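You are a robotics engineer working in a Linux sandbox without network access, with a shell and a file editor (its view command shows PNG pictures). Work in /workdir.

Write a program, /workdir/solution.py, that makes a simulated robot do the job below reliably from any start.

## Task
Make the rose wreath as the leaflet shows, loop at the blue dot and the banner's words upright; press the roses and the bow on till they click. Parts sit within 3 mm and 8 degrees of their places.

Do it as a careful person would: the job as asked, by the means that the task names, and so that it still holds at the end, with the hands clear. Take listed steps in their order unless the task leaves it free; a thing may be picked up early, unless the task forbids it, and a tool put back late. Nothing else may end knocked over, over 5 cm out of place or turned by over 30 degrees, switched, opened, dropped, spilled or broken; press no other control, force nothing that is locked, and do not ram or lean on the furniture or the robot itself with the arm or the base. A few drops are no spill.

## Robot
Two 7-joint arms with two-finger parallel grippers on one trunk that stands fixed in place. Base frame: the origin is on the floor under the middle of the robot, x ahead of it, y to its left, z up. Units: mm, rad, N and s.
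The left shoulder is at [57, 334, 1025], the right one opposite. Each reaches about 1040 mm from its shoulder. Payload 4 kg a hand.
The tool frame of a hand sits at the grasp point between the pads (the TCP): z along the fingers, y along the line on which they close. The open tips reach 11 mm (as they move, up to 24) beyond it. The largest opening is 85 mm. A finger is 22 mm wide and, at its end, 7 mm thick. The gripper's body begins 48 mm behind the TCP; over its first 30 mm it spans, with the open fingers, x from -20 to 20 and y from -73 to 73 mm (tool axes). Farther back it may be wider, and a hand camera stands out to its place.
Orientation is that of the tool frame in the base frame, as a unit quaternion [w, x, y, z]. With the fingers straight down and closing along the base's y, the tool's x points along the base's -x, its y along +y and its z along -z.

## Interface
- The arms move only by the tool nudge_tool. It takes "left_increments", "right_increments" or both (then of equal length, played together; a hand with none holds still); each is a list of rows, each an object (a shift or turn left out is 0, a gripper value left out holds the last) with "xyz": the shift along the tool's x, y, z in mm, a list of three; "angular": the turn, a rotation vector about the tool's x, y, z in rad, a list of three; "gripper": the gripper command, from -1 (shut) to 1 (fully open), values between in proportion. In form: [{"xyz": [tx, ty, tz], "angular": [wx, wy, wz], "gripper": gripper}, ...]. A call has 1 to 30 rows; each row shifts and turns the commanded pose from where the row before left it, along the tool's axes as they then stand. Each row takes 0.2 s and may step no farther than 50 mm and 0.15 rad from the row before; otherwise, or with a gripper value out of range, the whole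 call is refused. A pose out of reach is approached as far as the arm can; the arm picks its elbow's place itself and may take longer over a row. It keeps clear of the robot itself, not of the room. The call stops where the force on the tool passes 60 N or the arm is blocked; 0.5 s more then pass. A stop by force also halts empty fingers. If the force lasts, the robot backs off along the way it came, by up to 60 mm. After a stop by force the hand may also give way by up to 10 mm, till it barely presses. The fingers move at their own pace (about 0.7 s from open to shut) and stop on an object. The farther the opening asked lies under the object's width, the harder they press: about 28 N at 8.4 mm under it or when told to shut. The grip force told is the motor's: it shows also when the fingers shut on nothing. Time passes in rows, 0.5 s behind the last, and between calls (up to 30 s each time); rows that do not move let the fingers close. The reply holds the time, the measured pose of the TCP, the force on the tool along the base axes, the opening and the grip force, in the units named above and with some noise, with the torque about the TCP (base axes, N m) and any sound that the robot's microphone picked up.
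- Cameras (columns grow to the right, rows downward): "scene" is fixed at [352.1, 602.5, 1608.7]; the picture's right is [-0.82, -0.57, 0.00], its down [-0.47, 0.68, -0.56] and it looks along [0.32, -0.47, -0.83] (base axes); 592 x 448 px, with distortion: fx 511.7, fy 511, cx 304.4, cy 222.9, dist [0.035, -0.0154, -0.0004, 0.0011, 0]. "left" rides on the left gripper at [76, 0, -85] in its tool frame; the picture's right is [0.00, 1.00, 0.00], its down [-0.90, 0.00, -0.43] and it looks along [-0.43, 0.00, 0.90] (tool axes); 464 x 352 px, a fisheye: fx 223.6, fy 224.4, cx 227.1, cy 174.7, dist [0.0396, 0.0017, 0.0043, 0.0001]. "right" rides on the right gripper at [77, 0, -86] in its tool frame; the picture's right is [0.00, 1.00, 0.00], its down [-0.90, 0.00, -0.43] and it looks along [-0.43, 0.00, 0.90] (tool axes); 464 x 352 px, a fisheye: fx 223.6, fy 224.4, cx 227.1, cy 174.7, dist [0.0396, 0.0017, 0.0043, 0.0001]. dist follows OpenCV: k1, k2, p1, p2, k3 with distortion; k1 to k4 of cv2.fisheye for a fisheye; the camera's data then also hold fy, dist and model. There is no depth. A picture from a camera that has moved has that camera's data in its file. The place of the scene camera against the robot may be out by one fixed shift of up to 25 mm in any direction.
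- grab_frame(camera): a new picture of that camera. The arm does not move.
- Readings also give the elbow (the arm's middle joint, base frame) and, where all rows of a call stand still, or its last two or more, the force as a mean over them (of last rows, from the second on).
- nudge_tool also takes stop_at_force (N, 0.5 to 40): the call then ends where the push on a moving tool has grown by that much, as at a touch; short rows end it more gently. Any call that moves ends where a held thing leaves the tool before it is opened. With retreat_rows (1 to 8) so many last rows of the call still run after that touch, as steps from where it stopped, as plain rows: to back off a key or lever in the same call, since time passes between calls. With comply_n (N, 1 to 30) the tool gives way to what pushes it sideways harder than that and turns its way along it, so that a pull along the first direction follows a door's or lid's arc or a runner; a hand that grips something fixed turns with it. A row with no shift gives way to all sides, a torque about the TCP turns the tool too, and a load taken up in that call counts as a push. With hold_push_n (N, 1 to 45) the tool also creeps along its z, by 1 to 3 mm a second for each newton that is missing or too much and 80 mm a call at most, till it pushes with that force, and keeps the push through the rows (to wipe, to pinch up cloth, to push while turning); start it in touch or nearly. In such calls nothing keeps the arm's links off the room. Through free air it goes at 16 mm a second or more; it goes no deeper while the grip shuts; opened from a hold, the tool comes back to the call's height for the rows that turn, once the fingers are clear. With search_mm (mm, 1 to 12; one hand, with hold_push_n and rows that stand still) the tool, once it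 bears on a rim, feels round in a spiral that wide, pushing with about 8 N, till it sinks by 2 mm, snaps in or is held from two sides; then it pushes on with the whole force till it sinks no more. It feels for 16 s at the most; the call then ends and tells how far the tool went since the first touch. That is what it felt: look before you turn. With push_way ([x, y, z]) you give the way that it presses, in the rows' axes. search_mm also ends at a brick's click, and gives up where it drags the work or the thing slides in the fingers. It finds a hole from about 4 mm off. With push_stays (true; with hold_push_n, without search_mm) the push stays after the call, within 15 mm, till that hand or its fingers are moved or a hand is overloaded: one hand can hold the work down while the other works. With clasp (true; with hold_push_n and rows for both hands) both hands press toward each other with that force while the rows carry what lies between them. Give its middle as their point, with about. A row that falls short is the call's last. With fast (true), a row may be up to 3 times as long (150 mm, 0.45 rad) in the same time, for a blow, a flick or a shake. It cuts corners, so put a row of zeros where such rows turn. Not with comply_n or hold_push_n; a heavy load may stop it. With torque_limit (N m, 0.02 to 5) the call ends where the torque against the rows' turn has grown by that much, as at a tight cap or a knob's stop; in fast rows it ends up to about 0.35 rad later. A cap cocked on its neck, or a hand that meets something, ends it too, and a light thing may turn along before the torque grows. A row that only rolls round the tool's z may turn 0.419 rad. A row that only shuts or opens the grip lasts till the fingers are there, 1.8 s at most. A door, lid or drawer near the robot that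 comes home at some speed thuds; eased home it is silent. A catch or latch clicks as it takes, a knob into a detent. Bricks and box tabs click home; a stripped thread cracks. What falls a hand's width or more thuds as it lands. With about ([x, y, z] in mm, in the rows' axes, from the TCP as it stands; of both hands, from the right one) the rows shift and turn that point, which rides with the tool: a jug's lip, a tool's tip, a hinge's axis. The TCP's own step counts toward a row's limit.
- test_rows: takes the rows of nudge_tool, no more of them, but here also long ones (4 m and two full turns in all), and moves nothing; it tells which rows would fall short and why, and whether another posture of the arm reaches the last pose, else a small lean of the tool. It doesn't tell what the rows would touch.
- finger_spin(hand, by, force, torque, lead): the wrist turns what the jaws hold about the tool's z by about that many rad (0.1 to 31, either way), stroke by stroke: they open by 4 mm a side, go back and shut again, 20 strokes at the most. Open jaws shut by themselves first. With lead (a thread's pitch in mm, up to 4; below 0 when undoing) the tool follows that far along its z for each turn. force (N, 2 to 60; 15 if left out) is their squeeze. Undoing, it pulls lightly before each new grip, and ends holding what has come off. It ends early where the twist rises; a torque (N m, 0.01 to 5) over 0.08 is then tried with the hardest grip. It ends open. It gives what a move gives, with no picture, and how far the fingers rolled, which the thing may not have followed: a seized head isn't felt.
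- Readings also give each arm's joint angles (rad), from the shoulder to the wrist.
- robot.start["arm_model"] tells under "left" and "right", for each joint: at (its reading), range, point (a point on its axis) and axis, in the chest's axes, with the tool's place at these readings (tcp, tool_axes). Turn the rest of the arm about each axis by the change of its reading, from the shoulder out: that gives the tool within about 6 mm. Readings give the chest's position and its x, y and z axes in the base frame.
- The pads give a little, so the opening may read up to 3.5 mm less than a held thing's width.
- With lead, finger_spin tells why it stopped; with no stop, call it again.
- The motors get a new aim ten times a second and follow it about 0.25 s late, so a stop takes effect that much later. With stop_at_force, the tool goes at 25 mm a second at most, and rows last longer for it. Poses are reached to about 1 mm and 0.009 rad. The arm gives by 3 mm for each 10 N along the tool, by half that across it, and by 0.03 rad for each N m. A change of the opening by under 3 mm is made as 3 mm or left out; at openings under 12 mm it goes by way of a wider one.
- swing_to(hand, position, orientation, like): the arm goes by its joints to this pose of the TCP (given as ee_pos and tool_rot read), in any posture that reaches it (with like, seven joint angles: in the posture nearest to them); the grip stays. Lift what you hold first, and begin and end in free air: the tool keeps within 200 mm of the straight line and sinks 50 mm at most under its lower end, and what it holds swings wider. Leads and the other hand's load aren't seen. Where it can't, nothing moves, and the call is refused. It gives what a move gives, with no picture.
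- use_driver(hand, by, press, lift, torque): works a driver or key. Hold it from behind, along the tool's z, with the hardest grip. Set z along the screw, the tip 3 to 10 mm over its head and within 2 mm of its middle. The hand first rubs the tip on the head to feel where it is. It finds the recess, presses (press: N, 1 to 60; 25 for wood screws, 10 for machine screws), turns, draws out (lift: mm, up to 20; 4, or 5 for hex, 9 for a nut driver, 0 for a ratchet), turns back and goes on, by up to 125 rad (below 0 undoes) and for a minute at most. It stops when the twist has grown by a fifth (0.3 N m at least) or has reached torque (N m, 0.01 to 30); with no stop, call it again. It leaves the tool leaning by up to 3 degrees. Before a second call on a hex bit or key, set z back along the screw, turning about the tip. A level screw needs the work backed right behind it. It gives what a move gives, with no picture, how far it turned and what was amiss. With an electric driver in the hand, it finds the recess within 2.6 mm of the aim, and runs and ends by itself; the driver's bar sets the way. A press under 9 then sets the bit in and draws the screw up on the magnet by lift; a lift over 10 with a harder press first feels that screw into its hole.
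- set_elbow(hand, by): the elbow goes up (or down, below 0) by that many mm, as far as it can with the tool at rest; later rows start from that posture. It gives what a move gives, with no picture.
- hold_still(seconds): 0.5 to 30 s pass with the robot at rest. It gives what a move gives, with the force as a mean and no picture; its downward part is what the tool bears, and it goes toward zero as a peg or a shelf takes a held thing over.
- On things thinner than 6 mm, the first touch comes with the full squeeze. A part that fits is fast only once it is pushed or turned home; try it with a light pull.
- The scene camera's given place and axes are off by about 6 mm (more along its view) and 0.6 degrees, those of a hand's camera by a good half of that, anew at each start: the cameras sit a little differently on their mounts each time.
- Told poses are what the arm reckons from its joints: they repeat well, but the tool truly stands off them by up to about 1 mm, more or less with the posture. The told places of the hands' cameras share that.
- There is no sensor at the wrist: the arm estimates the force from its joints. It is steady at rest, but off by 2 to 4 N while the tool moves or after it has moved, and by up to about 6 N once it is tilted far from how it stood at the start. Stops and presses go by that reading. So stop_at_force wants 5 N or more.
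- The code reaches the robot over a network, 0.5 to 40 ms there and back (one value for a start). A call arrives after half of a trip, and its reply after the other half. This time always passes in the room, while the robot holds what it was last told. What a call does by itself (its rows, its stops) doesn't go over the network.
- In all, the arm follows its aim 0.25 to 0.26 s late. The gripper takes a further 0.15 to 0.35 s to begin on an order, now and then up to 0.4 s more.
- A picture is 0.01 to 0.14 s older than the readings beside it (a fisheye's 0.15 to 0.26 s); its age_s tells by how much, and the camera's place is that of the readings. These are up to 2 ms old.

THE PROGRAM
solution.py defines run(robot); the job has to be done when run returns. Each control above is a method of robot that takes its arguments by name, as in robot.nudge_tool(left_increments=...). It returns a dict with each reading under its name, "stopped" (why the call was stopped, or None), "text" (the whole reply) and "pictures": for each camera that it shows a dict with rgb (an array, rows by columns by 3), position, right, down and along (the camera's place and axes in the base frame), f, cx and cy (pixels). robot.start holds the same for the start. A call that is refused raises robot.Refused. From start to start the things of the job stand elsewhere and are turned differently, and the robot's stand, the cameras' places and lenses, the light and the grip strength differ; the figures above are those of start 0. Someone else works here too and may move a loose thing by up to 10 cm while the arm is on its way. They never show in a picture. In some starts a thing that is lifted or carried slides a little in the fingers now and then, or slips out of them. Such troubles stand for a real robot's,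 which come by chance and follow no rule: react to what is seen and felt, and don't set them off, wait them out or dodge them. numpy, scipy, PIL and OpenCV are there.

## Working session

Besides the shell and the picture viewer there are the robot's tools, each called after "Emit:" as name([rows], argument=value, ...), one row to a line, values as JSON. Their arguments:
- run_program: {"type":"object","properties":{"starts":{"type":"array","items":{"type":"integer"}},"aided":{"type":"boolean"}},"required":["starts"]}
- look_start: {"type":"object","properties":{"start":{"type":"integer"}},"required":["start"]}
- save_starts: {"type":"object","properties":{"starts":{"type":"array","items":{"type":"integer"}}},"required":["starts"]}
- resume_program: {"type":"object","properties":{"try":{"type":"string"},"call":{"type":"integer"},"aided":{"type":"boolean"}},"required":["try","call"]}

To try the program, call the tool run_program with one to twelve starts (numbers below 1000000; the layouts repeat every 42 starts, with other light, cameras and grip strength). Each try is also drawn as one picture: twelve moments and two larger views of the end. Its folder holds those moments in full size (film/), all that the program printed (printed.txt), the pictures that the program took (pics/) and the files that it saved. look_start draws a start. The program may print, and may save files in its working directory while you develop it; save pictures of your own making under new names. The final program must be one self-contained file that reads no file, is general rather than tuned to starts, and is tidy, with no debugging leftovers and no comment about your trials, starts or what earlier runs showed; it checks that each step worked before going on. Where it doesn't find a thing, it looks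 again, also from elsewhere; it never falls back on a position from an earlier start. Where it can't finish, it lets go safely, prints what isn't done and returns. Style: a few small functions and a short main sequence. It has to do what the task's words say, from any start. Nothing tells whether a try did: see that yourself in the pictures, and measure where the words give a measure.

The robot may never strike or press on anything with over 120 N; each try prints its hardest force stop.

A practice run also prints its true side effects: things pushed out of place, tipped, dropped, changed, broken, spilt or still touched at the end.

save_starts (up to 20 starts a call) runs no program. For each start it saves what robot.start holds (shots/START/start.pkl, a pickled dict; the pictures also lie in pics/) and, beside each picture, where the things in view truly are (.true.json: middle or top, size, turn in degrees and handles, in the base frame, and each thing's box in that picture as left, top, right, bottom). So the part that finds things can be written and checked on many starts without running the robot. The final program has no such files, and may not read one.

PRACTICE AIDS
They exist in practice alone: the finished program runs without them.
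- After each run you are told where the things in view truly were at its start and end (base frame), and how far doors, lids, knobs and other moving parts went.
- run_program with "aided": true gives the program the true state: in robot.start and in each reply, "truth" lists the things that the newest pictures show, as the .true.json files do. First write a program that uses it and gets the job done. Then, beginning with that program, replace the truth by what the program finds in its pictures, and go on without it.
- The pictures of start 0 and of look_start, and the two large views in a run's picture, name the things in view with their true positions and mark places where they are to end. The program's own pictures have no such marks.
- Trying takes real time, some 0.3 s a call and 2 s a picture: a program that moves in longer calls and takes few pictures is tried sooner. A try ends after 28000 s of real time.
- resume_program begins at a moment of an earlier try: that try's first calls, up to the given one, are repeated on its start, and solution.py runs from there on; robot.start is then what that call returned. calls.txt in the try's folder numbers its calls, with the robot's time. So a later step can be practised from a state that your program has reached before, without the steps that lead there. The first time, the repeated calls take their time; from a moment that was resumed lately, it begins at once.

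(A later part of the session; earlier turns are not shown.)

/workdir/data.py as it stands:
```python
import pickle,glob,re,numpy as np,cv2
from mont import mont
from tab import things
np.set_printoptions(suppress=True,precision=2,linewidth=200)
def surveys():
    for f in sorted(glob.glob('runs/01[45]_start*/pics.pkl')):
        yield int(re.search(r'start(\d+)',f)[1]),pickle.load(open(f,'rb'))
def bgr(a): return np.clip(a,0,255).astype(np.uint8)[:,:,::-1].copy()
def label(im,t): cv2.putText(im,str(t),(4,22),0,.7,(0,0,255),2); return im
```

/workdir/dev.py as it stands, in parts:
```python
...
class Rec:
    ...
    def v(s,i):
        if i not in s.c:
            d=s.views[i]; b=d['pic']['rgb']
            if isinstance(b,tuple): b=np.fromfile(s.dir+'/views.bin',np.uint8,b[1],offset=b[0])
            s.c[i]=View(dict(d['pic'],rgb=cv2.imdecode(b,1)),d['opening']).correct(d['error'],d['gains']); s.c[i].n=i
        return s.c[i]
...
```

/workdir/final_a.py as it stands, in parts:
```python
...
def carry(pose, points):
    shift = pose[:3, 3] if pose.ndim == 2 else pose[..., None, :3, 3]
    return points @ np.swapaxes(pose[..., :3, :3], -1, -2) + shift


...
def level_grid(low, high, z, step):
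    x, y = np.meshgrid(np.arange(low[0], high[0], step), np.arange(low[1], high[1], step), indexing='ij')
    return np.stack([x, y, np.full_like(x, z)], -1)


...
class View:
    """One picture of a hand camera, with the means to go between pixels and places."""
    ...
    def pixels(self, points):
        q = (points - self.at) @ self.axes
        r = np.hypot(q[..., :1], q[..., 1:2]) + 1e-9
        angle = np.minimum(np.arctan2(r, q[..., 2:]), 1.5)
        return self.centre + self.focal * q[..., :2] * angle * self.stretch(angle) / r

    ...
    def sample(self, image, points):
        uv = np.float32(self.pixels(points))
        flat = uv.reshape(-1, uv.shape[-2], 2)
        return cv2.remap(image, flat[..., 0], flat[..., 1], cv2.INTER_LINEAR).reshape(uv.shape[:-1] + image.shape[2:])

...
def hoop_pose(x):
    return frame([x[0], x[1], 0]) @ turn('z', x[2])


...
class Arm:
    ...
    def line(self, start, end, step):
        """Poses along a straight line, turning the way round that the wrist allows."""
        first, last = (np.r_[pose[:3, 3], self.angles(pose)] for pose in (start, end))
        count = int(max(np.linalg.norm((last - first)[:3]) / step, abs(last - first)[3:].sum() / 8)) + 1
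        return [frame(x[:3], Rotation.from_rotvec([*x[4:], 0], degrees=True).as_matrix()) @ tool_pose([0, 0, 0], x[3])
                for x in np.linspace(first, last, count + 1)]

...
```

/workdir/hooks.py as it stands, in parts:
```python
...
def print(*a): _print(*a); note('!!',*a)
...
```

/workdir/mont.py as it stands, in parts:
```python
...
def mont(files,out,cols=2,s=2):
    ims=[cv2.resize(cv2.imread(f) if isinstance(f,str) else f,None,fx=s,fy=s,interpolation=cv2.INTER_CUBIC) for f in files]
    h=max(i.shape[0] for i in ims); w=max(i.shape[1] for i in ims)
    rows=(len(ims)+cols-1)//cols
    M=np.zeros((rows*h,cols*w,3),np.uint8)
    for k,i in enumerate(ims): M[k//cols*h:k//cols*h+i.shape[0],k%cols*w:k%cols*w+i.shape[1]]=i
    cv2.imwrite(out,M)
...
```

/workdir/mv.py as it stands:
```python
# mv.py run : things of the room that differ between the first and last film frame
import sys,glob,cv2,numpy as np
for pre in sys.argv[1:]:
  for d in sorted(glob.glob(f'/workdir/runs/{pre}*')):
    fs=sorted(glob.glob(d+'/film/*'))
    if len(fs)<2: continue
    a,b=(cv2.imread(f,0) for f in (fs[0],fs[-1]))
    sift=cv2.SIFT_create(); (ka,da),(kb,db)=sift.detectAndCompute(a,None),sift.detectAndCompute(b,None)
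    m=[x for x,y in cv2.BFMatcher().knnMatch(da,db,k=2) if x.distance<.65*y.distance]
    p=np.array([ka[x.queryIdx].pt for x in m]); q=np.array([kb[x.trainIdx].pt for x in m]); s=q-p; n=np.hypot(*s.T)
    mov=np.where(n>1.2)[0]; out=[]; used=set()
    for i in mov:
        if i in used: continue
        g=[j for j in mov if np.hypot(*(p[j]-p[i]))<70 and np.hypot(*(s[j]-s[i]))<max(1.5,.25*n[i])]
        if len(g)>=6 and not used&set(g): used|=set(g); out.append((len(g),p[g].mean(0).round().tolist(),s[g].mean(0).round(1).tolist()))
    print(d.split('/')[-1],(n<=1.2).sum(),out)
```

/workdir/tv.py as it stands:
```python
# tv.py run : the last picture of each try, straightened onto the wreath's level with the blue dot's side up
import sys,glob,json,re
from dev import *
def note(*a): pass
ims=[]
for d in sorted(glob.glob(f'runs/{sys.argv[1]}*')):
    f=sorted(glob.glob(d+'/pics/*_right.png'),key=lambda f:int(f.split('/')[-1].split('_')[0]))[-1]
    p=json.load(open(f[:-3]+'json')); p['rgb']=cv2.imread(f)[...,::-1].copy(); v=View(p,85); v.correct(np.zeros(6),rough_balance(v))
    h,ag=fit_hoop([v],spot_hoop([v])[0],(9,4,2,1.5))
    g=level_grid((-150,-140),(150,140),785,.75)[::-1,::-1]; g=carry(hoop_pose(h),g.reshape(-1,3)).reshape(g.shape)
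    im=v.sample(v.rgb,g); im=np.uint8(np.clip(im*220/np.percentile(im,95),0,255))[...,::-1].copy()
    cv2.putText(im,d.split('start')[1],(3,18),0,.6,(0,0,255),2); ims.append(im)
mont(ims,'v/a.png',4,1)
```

Emit:
run_program(starts=[378,379,380,381,382,383,384,385])

```text
start 378: the program ran to its end; ended at 867 s after 634 calls; force stops 0; side effects: none; picture: runs/077_start378/film.png
truly, at the start (base frame, mm): wreath hoop middle [693.0, 67.0, 765.0], turned -90.0 degrees; greeting banner middle [790.0, 344.0, 769.0], turned -93.0 degrees; hanging loop middle [691.0, 260.0, 769.0], turned 177.0 degrees; leaf pair middle [585.0, 447.0, 768.0], turned -93.0 degrees; leaf pair middle [580.0, 355.0, 768.0], turned -93.0 degrees; leaf pair middle [575.0, 263.0, 768.0], turned -93.0 degrees; leaf pair middle [643.0, 444.0, 768.0], turned -93.0 degrees; leaf pair middle [638.0, 352.0, 768.0], turned -93.0 degrees; leaf pair middle [633.0, 260.0, 768.0], turned -93.0 degrees; leaf pair middle [701.0, 441.0, 768.0], turned -93.0 degrees; leaf pair middle [696.0, 349.0, 768.0], turned -93.0 degrees; wreath rose middle [674.0, -269.0, 774.0], turned 123.0 degrees; wreath rose middle [574.0, -117.0, 774.0], turned 135.0 degrees; wreath rose middle [833.0, -239.0, 774.0], turned 122.0 degrees; wreath rose middle [586.0, -329.0, 774.0], turned -95.0 degrees; wreath rose middle [662.0, -356.0, 774.0], turned -17.0 degrees
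truly, at the end (base frame, mm): wreath hoop middle [612.0, 71.0, 765.0], turned -90.0 degrees; greeting banner middle [628.0, 71.0, 761.0], turned -90.0 degrees; hanging loop middle [724.0, 71.0, 765.0], turned -90.0 degrees; leaf pair middle [683.0, 131.0, 767.0], turned -121.0 degrees; leaf pair middle [628.0, -20.0, 767.0], turned -60.0 degrees; leaf pair middle [683.0, 12.0, 767.0], turned -20.0 degrees; leaf pair middle [524.0, 40.0, 767.0], turned -140.0 degrees; leaf pair middle [565.0, -9.0, 767.0], turned 80.0 degrees; leaf pair middle [525.0, 104.0, 767.0], turned 1.0 degrees; leaf pair middle [566.0, 152.0, 767.0], turned -39.0 degrees; leaf pair middle [628.0, 163.0, 767.0], turned 100.0 degrees; wreath rose middle [684.0, 131.0, 789.0], turned 24.0 degrees; wreath rose middle [525.0, 40.0, 789.0], turned 157.0 degrees; wreath rose middle [683.0, 11.0, 789.0], turned 141.0 degrees; wreath rose middle [628.0, -21.0, 789.0], turned -38.0 degrees; wreath rose middle [629.0, 163.0, 789.0], turned 25.0 degrees
The wreath is done.

start 379: the program ran to its end; ended at 1122 s after 828 calls; force stops 0; side effects: none; picture: runs/077_start379/film.png
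truly, at the start (base frame, mm): wreath hoop middle [534.0, -44.0, 765.0], turned -81.0 degrees; greeting banner middle [635.0, 255.0, 769.0], turned -90.0 degrees; hanging loop middle [541.0, 166.0, 769.0], turned 180.0 degrees; leaf pair middle [425.0, 347.0, 768.0], turned -90.0 degrees; leaf pair middle [425.0, 255.0, 768.0], turned -90.0 degrees; leaf pair middle [425.0, 163.0, 768.0], turned -90.0 degrees; leaf pair middle [483.0, 347.0, 768.0], turned -90.0 degrees; leaf pair middle [483.0, 255.0, 768.0], turned -90.0 degrees; leaf pair middle [483.0, 163.0, 768.0], turned -90.0 degrees; leaf pair middle [541.0, 347.0, 768.0], turned -90.0 degrees; leaf pair middle [541.0, 255.0, 768.0], turned -90.0 degrees; wreath rose middle [541.0, -321.0, 774.0], turned 150.0 degrees; wreath rose middle [377.0, -233.0, 765.0], turned -80.0 degrees; wreath rose middle [640.0, -372.0, 774.0], turned 114.0 degrees; wreath rose middle [391.0, -501.0, 765.0], turned 138.0 degrees; wreath rose middle [533.0, -412.0, 774.0], turned 114.0 degrees
truly, at the end (base frame, mm): wreath hoop middle [538.0, -43.0, 765.0], turned -81.0 degrees; greeting banner middle [554.0, -41.0, 761.0], turned -81.0 degrees; hanging loop middle [648.0, -25.0, 765.0], turned -81.0 degrees; leaf pair middle [539.0, 49.0, 767.0], turned -69.0 degrees; leaf pair middle [447.0, -26.0, 767.0], turned -171.0 degrees; leaf pair middle [457.0, -88.0, 767.0], turned -131.0 degrees; leaf pair middle [618.0, -90.0, 767.0], turned -9.0 degrees; leaf pair middle [569.0, -131.0, 767.0], turned -50.0 degrees; leaf pair middle [505.0, -130.0, 767.0], turned -90.0 degrees; leaf pair middle [479.0, 29.0, 767.0], turned -31.0 degrees; leaf pair middle [598.0, 27.0, 767.0], turned -110.0 degrees; wreath rose middle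 [599.0, 27.0, 789.0], turned -176.0 degrees; wreath rose middle [457.0, -88.0, 789.0], turned -121.0 degrees; wreath rose middle [479.0, 29.0, 789.0], turned 169.0 degrees; wreath rose middle [568.0, -131.0, 789.0], turned -115.0 degrees; wreath rose middle [539.0, 50.0, 789.0], turned 164.0 degrees
Peg 7: the red rose is not in the fingers.
The wreath is done.

start 380: the program ran to its end; ended at 961 s after 712 calls; force stops 0; side effects: none; picture: runs/077_start380/film.png
truly, at the start (base frame, mm): wreath hoop middle [519.0, -136.0, 765.0], turned -93.0 degrees; greeting banner middle [649.0, 158.0, 769.0], turned -88.0 degrees; hanging loop middle [557.0, 66.0, 769.0], turned -178.0 degrees; leaf pair middle [436.0, 244.0, 768.0], turned -88.0 degrees; leaf pair middle [439.0, 152.0, 768.0], turned -88.0 degrees; leaf pair middle [441.0, 60.0, 768.0], turned -88.0 degrees; leaf pair middle [494.0, 246.0, 768.0], turned -88.0 degrees; leaf pair middle [497.0, 154.0, 768.0], turned -88.0 degrees; leaf pair middle [499.0, 62.0, 768.0], turned -88.0 degrees; leaf pair middle [552.0, 247.0, 768.0], turned -88.0 degrees; leaf pair middle [555.0, 155.0, 768.0], turned -88.0 degrees; wreath rose middle [559.0, -482.0, 774.0], turned -108.0 degrees; wreath rose middle [402.0, -351.0, 774.0], turned 127.0 degrees; wreath rose middle [594.0, -383.0, 774.0], turned 169.0 degrees; wreath rose middle [399.0, -509.0, 774.0], turned 176.0 degrees; wreath rose middle [533.0, -570.0, 774.0], turned -132.0 degrees
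truly, at the end (base frame, mm): wreath hoop middle [519.0, -134.0, 765.0], turned -93.0 degrees; greeting banner middle [535.0, -134.0, 761.0], turned -93.0 degrees; hanging loop middle [630.0, -139.0, 765.0], turned -93.0 degrees; leaf pair middle [531.0, -226.0, 767.0], turned -63.0 degrees; leaf pair middle [587.0, -197.0, 767.0], turned -23.0 degrees; leaf pair middle [469.0, -212.0, 767.0], turned -103.0 degrees; leaf pair middle [477.0, -51.0, 767.0], turned -42.0 degrees; leaf pair middle [541.0, -44.0, 767.0], turned -82.0 degrees; leaf pair middle [431.0, -161.0, 767.0], turned -143.0 degrees; leaf pair middle [433.0, -98.0, 767.0], turned 178.0 degrees; leaf pair middle [594.0, -78.0, 767.0], turned -123.0 degrees; wreath rose middle [593.0, -78.0, 789.0], turned -70.0 degrees; wreath rose middle [540.0, -43.0, 789.0], turned 167.0 degrees; wreath rose middle [587.0, -197.0, 789.0], turned -176.0 degrees; wreath rose middle [434.0, -98.0, 789.0], turned 155.0 degrees; wreath rose middle [430.0, -161.0, 789.0], turned -60.0 degrees
The wreath is done.

start 381: the program ran to its end; ended at 1046 s after 735 calls; force stops 0; side effects: none; picture: runs/077_start381/film.png
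truly, at the start (base frame, mm): wreath hoop middle [659.0, 62.0, 765.0], turned -89.0 degrees; greeting banner middle [735.0, 355.0, 769.0], turned -90.0 degrees; hanging loop middle [641.0, 266.0, 769.0], turned 180.0 degrees; leaf pair middle [525.0, 447.0, 768.0], turned -90.0 degrees; leaf pair middle [525.0, 355.0, 768.0], turned -90.0 degrees; leaf pair middle [525.0, 263.0, 768.0], turned -90.0 degrees; leaf pair middle [583.0, 447.0, 768.0], turned -90.0 degrees; leaf pair middle [583.0, 355.0, 768.0], turned -90.0 degrees; leaf pair middle [583.0, 263.0, 768.0], turned -90.0 degrees; leaf pair middle [641.0, 447.0, 768.0], turned -90.0 degrees; leaf pair middle [641.0, 355.0, 768.0], turned -90.0 degrees; wreath rose middle [645.0, -245.0, 774.0], turned -90.0 degrees; wreath rose middle [526.0, -107.0, 774.0], turned 78.0 degrees; wreath rose middle [817.0, -225.0, 765.0], turned -64.0 degrees; wreath rose middle [585.0, -400.0, 765.0], turned -175.0 degrees; wreath rose middle [652.0, -374.0, 774.0], turned 83.0 degrees
truly, at the end (base frame, mm): wreath hoop middle [616.0, 64.0, 765.0], turned -88.0 degrees; greeting banner middle [632.0, 64.0, 761.0], turned -88.0 degrees; hanging loop middle [728.0, 68.0, 765.0], turned -89.0 degrees; leaf pair middle [528.0, 94.0, 767.0], turned 2.0 degrees; leaf pair middle [636.0, -26.0, 767.0], turned -58.0 degrees; leaf pair middle [689.0, 7.0, 767.0], turned -18.0 degrees; leaf pair middle [567.0, 144.0, 767.0], turned -38.0 degrees; leaf pair middle [573.0, -17.0, 767.0], turned -98.0 degrees; leaf pair middle [530.0, 30.0, 767.0], turned -138.0 degrees; leaf pair middle [685.0, 126.0, 767.0], turned -117.0 degrees; wreath rose middle [686.0, 126.0, 789.0], turned 174.0 degrees; wreath rose middle [530.0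, 30.0, 789.0], turned 86.0 degrees; wreath rose middle [689.0, 7.0, 789.0], turned -42.0 degrees; wreath rose middle [635.0, -27.0, 789.0], turned -63.0 degrees; wreath rose middle [572.0, -18.0, 789.0], turned -90.0 degrees; wreath rose middle [528.0, 93.0, 789.0], turned -125.0 degrees
The wreath is done.

start 382: the program ran to its end; ended at 942 s after 690 calls; force stops 0; side effects: none; picture: runs/077_start382/film.png
truly, at the start (base frame, mm): wreath hoop middle [642.0, 68.0, 765.0], turned -90.0 degrees; greeting banner middle [681.0, 356.0, 769.0], turned -90.0 degrees; hanging loop middle [587.0, 267.0, 769.0], turned 180.0 degrees; leaf pair middle [472.0, 448.0, 768.0], turned -90.0 degrees; leaf pair middle [471.0, 356.0, 768.0], turned -90.0 degrees; leaf pair middle [471.0, 264.0, 768.0], turned -90.0 degrees; leaf pair middle [530.0, 448.0, 768.0], turned -90.0 degrees; leaf pair middle [529.0, 356.0, 768.0], turned -90.0 degrees; leaf pair middle [529.0, 264.0, 768.0], turned -90.0 degrees; leaf pair middle [588.0, 448.0, 768.0], turned -90.0 degrees; leaf pair middle [587.0, 356.0, 768.0], turned -90.0 degrees; wreath rose middle [573.0, -214.0, 774.0], turned 180.0 degrees; wreath rose middle [450.0, -157.0, 774.0], turned 178.0 degrees; wreath rose middle [638.0, -214.0, 774.0], turned -105.0 degrees; wreath rose middle [478.0, -373.0, 774.0], turned 109.0 degrees; wreath rose middle [550.0, -363.0, 774.0], turned -76.0 degrees
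truly, at the end (base frame, mm): wreath hoop middle [609.0, 66.0, 765.0], turned -90.0 degrees; greeting banner middle [625.0, 66.0, 761.0], turned -90.0 degrees; hanging loop middle [720.0, 67.0, 765.0], turned -90.0 degrees; leaf pair middle [680.0, 7.0, 767.0], turned -19.0 degrees; leaf pair middle [563.0, -15.0, 767.0], turned -99.0 degrees; leaf pair middle [521.0, 34.0, 767.0], turned -140.0 degrees; leaf pair middle [562.0, 147.0, 767.0], turned -39.0 degrees; leaf pair middle [625.0, -26.0, 767.0], turned -60.0 degrees; leaf pair middle [521.0, 97.0, 767.0], turned 0.0 degrees; leaf pair middle [679.0, 126.0, 767.0], turned -119.0 degrees; wreath rose middle [563.0, -14.0, 789.0], turned -168.0 degrees; wreath rose middle [522.0, 34.0, 789.0], turned -160.0 degrees; wreath rose middle [680.0, 7.0, 789.0], turned -86.0 degrees; wreath rose middle [625.0, -25.0, 789.0], turned 162.0 degrees; wreath rose middle [680.0, 126.0, 789.0], turned -161.0 degrees; wreath rose middle [521.0, 98.0, 789.0], turned 85.0 degrees
The wreath is done.

start 383: the program ran to its end; ended at 882 s after 659 calls; force stops 0; side effects: none; picture: runs/077_start383/film.png
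truly, at the start (base frame, mm): wreath hoop middle [537.0, -86.0, 765.0], turned -86.0 degrees; greeting banner middle [635.0, 205.0, 769.0], turned -90.0 degrees; hanging loop middle [541.0, 116.0, 769.0], turned 180.0 degrees; leaf pair middle [425.0, 297.0, 768.0], turned -90.0 degrees; leaf pair middle [425.0, 205.0, 768.0], turned -90.0 degrees; leaf pair middle [425.0, 113.0, 768.0], turned -90.0 degrees; leaf pair middle [483.0, 297.0, 768.0], turned -90.0 degrees; leaf pair middle [483.0, 205.0, 768.0], turned -90.0 degrees; leaf pair middle [483.0, 113.0, 768.0], turned -90.0 degrees; leaf pair middle [541.0, 297.0, 768.0], turned -90.0 degrees; leaf pair middle [541.0, 205.0, 768.0], turned -90.0 degrees; wreath rose middle [563.0, -384.0, 774.0], turned 45.0 degrees; wreath rose middle [428.0, -257.0, 774.0], turned -128.0 degrees; wreath rose middle [663.0, -386.0, 774.0], turned 59.0 degrees; wreath rose middle [472.0, -489.0, 774.0], turned -177.0 degrees; wreath rose middle [545.0, -485.0, 774.0], turned -90.0 degrees
truly, at the end (base frame, mm): wreath hoop middle [539.0, -83.0, 765.0], turned -86.0 degrees; greeting banner middle [555.0, -82.0, 761.0], turned -86.0 degrees; hanging loop middle [650.0, -75.0, 765.0], turned -85.0 degrees; leaf pair middle [454.0, -121.0, 767.0], turned -135.0 degrees; leaf pair middle [498.0, -167.0, 767.0], turned -96.0 degrees; leaf pair middle [449.0, -58.0, 767.0], turned -176.0 degrees; leaf pair middle [614.0, -137.0, 767.0], turned -16.0 degrees; leaf pair middle [606.0, -19.0, 767.0], turned -116.0 degrees; leaf pair middle [486.0, -6.0, 767.0], turned -35.0 degrees; leaf pair middle [562.0, -173.0, 767.0], turned -56.0 degrees; leaf pair middle [548.0, 10.0, 767.0], turned -75.0 degrees; wreath rose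 middle [498.0, -167.0, 789.0], turned 86.0 degrees; wreath rose middle [454.0, -121.0, 789.0], turned -113.0 degrees; wreath rose middle [487.0, -6.0, 789.0], turned 95.0 degrees; wreath rose middle [562.0, -174.0, 789.0], turned -121.0 degrees; wreath rose middle [548.0, 9.0, 789.0], turned -37.0 degrees
Peg 2: the left arm was stopped: stopped in row 5 (left hand): the held thing left the tool; the commanded pose is now the measured one.
The wreath is done.

start 384: the program ran to its end; ended at 1167 s after 803 calls; force stops 0; side effects: none; picture: runs/077_start384/film.png
truly, at the start (base frame, mm): wreath hoop middle [696.0, 66.0, 765.0], turned -88.0 degrees; greeting banner middle [790.0, 350.0, 769.0], turned -93.0 degrees; hanging loop middle [692.0, 266.0, 769.0], turned 177.0 degrees; leaf pair middle [585.0, 452.0, 768.0], turned -93.0 degrees; leaf pair middle [580.0, 360.0, 768.0], turned -93.0 degrees; leaf pair middle [576.0, 268.0, 768.0], turned -93.0 degrees; leaf pair middle [643.0, 449.0, 768.0], turned -93.0 degrees; leaf pair middle [638.0, 357.0, 768.0], turned -93.0 degrees; leaf pair middle [634.0, 265.0, 768.0], turned -93.0 degrees; leaf pair middle [701.0, 446.0, 768.0], turned -93.0 degrees; leaf pair middle [696.0, 355.0, 768.0], turned -93.0 degrees; wreath rose middle [730.0, -236.0, 774.0], turned -94.0 degrees; wreath rose middle [553.0, -158.0, 774.0], turned -7.0 degrees; wreath rose middle [829.0, -256.0, 774.0], turned 110.0 degrees; wreath rose middle [604.0, -380.0, 774.0], turned -13.0 degrees; wreath rose middle [696.0, -402.0, 765.0], turned -124.0 degrees
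truly, at the end (base frame, mm): wreath hoop middle [615.0, 65.0, 765.0], turned -90.0 degrees; greeting banner middle [631.0, 65.0, 761.0], turned -90.0 degrees; hanging loop middle [727.0, 66.0, 765.0], turned -86.0 degrees; leaf pair middle [568.0, 145.0, 767.0], turned -38.0 degrees; leaf pair middle [631.0, -27.0, 767.0], turned -59.0 degrees; leaf pair middle [687.0, 5.0, 767.0], turned -19.0 degrees; leaf pair middle [569.0, -16.0, 767.0], turned 81.0 degrees; leaf pair middle [528.0, 32.0, 767.0], turned -139.0 degrees; leaf pair middle [686.0, 125.0, 767.0], turned -119.0 degrees; leaf pair middle [527.0, 96.0, 767.0], turned 1.0 degrees; wreath rose middle [569.0, -16.0, 789.0], turned -61.0 degrees; wreath rose middle [631.0, 156.0, 789.0], turned -140.0 degrees; wreath rose middle [687.0, 5.0, 789.0], turned 126.0 degrees; wreath rose middle [528.0, 32.0, 789.0], turned -44.0 degrees; wreath rose middle [686.0, 125.0, 789.0], turned -36.0 degrees; wreath rose middle [632.0, -27.0, 789.0], turned -112.0 degrees
The wreath is done.

start 385: the program ran to its end; ended at 923 s after 690 calls; force stops 0; side effects: none; picture: runs/077_start385/film.png
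truly, at the start (base frame, mm): wreath hoop middle [638.0, 61.0, 765.0], turned -98.0 degrees; greeting banner middle [740.0, 361.0, 769.0], turned -88.0 degrees; hanging loop middle [649.0, 269.0, 769.0], turned -178.0 degrees; leaf pair middle [527.0, 445.0, 768.0], turned -88.0 degrees; leaf pair middle [530.0, 353.0, 768.0], turned -88.0 degrees; leaf pair middle [534.0, 261.0, 768.0], turned -88.0 degrees; leaf pair middle [585.0, 448.0, 768.0], turned -88.0 degrees; leaf pair middle [588.0, 356.0, 768.0], turned -88.0 degrees; leaf pair middle [592.0, 264.0, 768.0], turned -88.0 degrees; leaf pair middle [643.0, 450.0, 768.0], turned -88.0 degrees; leaf pair middle [646.0, 358.0, 768.0], turned -88.0 degrees; wreath rose middle [619.0, -269.0, 774.0], turned -133.0 degrees; wreath rose middle [565.0, -131.0, 774.0], turned 108.0 degrees; wreath rose middle [690.0, -232.0, 774.0], turned 168.0 degrees; wreath rose middle [494.0, -323.0, 774.0], turned 151.0 degrees; wreath rose middle [627.0, -357.0, 774.0], turned 92.0 degrees
truly, at the end (base frame, mm): wreath hoop middle [621.0, 55.0, 765.0], turned -99.0 degrees; greeting banner middle [637.0, 53.0, 761.0], turned -99.0 degrees; hanging loop middle [731.0, 37.0, 765.0], turned -99.0 degrees; leaf pair middle [652.0, 143.0, 767.0], turned -89.0 degrees; leaf pair middle [541.0, 101.0, 767.0], turned -9.0 degrees; leaf pair middle [623.0, -38.0, 767.0], turned -68.0 degrees; leaf pair middle [530.0, 38.0, 767.0], turned -149.0 degrees; leaf pair middle [562.0, -17.0, 767.0], turned -109.0 degrees; leaf pair middle [681.0, -15.0, 767.0], turned -29.0 degrees; leaf pair middle [589.0, 143.0, 767.0], turned -49.0 degrees; leaf pair middle [701.0, 102.0, 767.0], turned -129.0 degrees; wreath rose middle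 [702.0, 103.0, 789.0], turned 118.0 degrees; wreath rose middle [652.0, 143.0, 789.0], turned -34.0 degrees; wreath rose middle [589.0, 143.0, 789.0], turned -158.0 degrees; wreath rose middle [622.0, -38.0, 789.0], turned -147.0 degrees; wreath rose middle [530.0, 38.0, 789.0], turned 131.0 degrees
The wreath is done.
```

```bash
cd /workdir; python mv.py 077; python tv.py 077
```

```text
077_start378 639 []
077_start379 321 []
077_start380 339 []
077_start381 418 []
077_start382 463 []
077_start383 417 []
077_start384 435 []
077_start385 381 []
```

View /workdir/v/a.png

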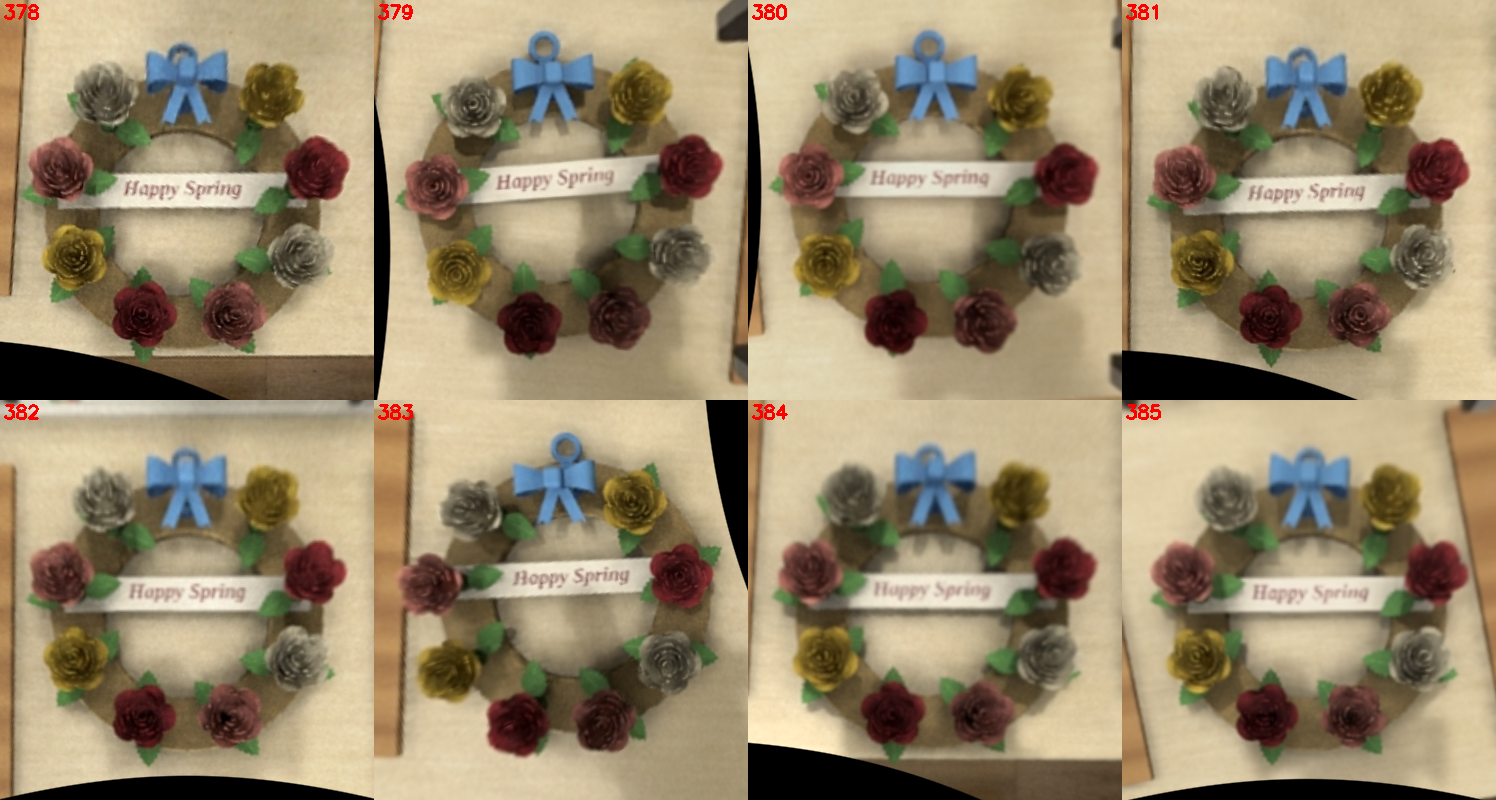

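```bash
cd /workdir; cat t63.py; cat > t72.py <<'E'
import sys,glob,json
from dev import *
def note(*a): pass
d='runs/'+sys.argv[1]; fs=sorted(glob.glob(d+'/pics/*t.png'),key=lambda f:int(f.split('/')[-1].split('_')[0]))
H=np.array(eval(sys.argv[2]),float); ims=[]
for f in fs:
    p=json.load(open(f[:-3]+'json')); n=int(f.split('/')[-1].split('_')[0])
    if not int(sys.argv[3])<=n<=int(sys.argv[4]): continue
    p['rgb']=cv2.imread(f)[...,::-1].copy(); v=View(p,30)
    at=carry(hoop_pose(H),np.array([110,0,762.])); uv=v.pixels(at)
    if not (40<uv[0]<420 and 25<uv[1]<270) or np.linalg.norm(v.at-at)>float(sys.argv[5]): continue
    g=level_grid((60,-40),(150,40),762,.45)[::-1,::-1]; g=carry(hoop_pose(H),g.reshape(-1,3)).reshape(g.shape)
    im=np.uint8(v.sample(v.raw,g))[...,::-1].copy(); cv2.line(im,(88,0),(88,200),(0,0,255),1); cv2.putText(im,str(n),(3,18),0,.6,(0,0,255),2); ims.append(im)
print(len(ims)); mont(ims[:32],'v/a.png',8,1)
E
python t72.py 077_start384 '[615,65,0]' 60 900 260
```

```text
from dev import *
import sys
def note(*a): pass
for run in sys.argv[1:]:
    R=Rec(run); H=R.hoop.copy()
    c0=[f[6] for f in R.fits if f[0]=='sits_right' and f[1]=='loop'][0]
    out=[]
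    for i,d in enumerate(R.views):
        if d['call']<c0: continue
        v=R.v(i); R.c.clear()
        tip=carry(hoop_pose(H),PEG_CIRCLE*unit(0.)+760*UP)
        g=place_of(H,LOOP,0); ring=carry(g,np.array([32.6,0,2])+13*unit(np.arange(0,360,30.)))
        if v.sample(v.open,ring[None]).min()<.9 or np.linalg.norm(v.at-tip)>260: continue
        h,n=fit_hoop([v],H,(6,4,2,1.5))
        if n<40: continue
        g=place_of(h,LOOP,0); v.ignore('blue',carry(hoop_pose(h),PEG_CIRCLE*unit(0.)+760*UP)+lathe((DOT,0)))
        s,m=fit(LOOP,[v],g,(1,1,.1,1,1,10)); o=np.linalg.inv(g)@s
        out.append('c%d %.1f(%.1f,%.2f)'%(d['call'],heading_of(o[:3,0]),o[1,3],m))
    print(run,*out)
43
```

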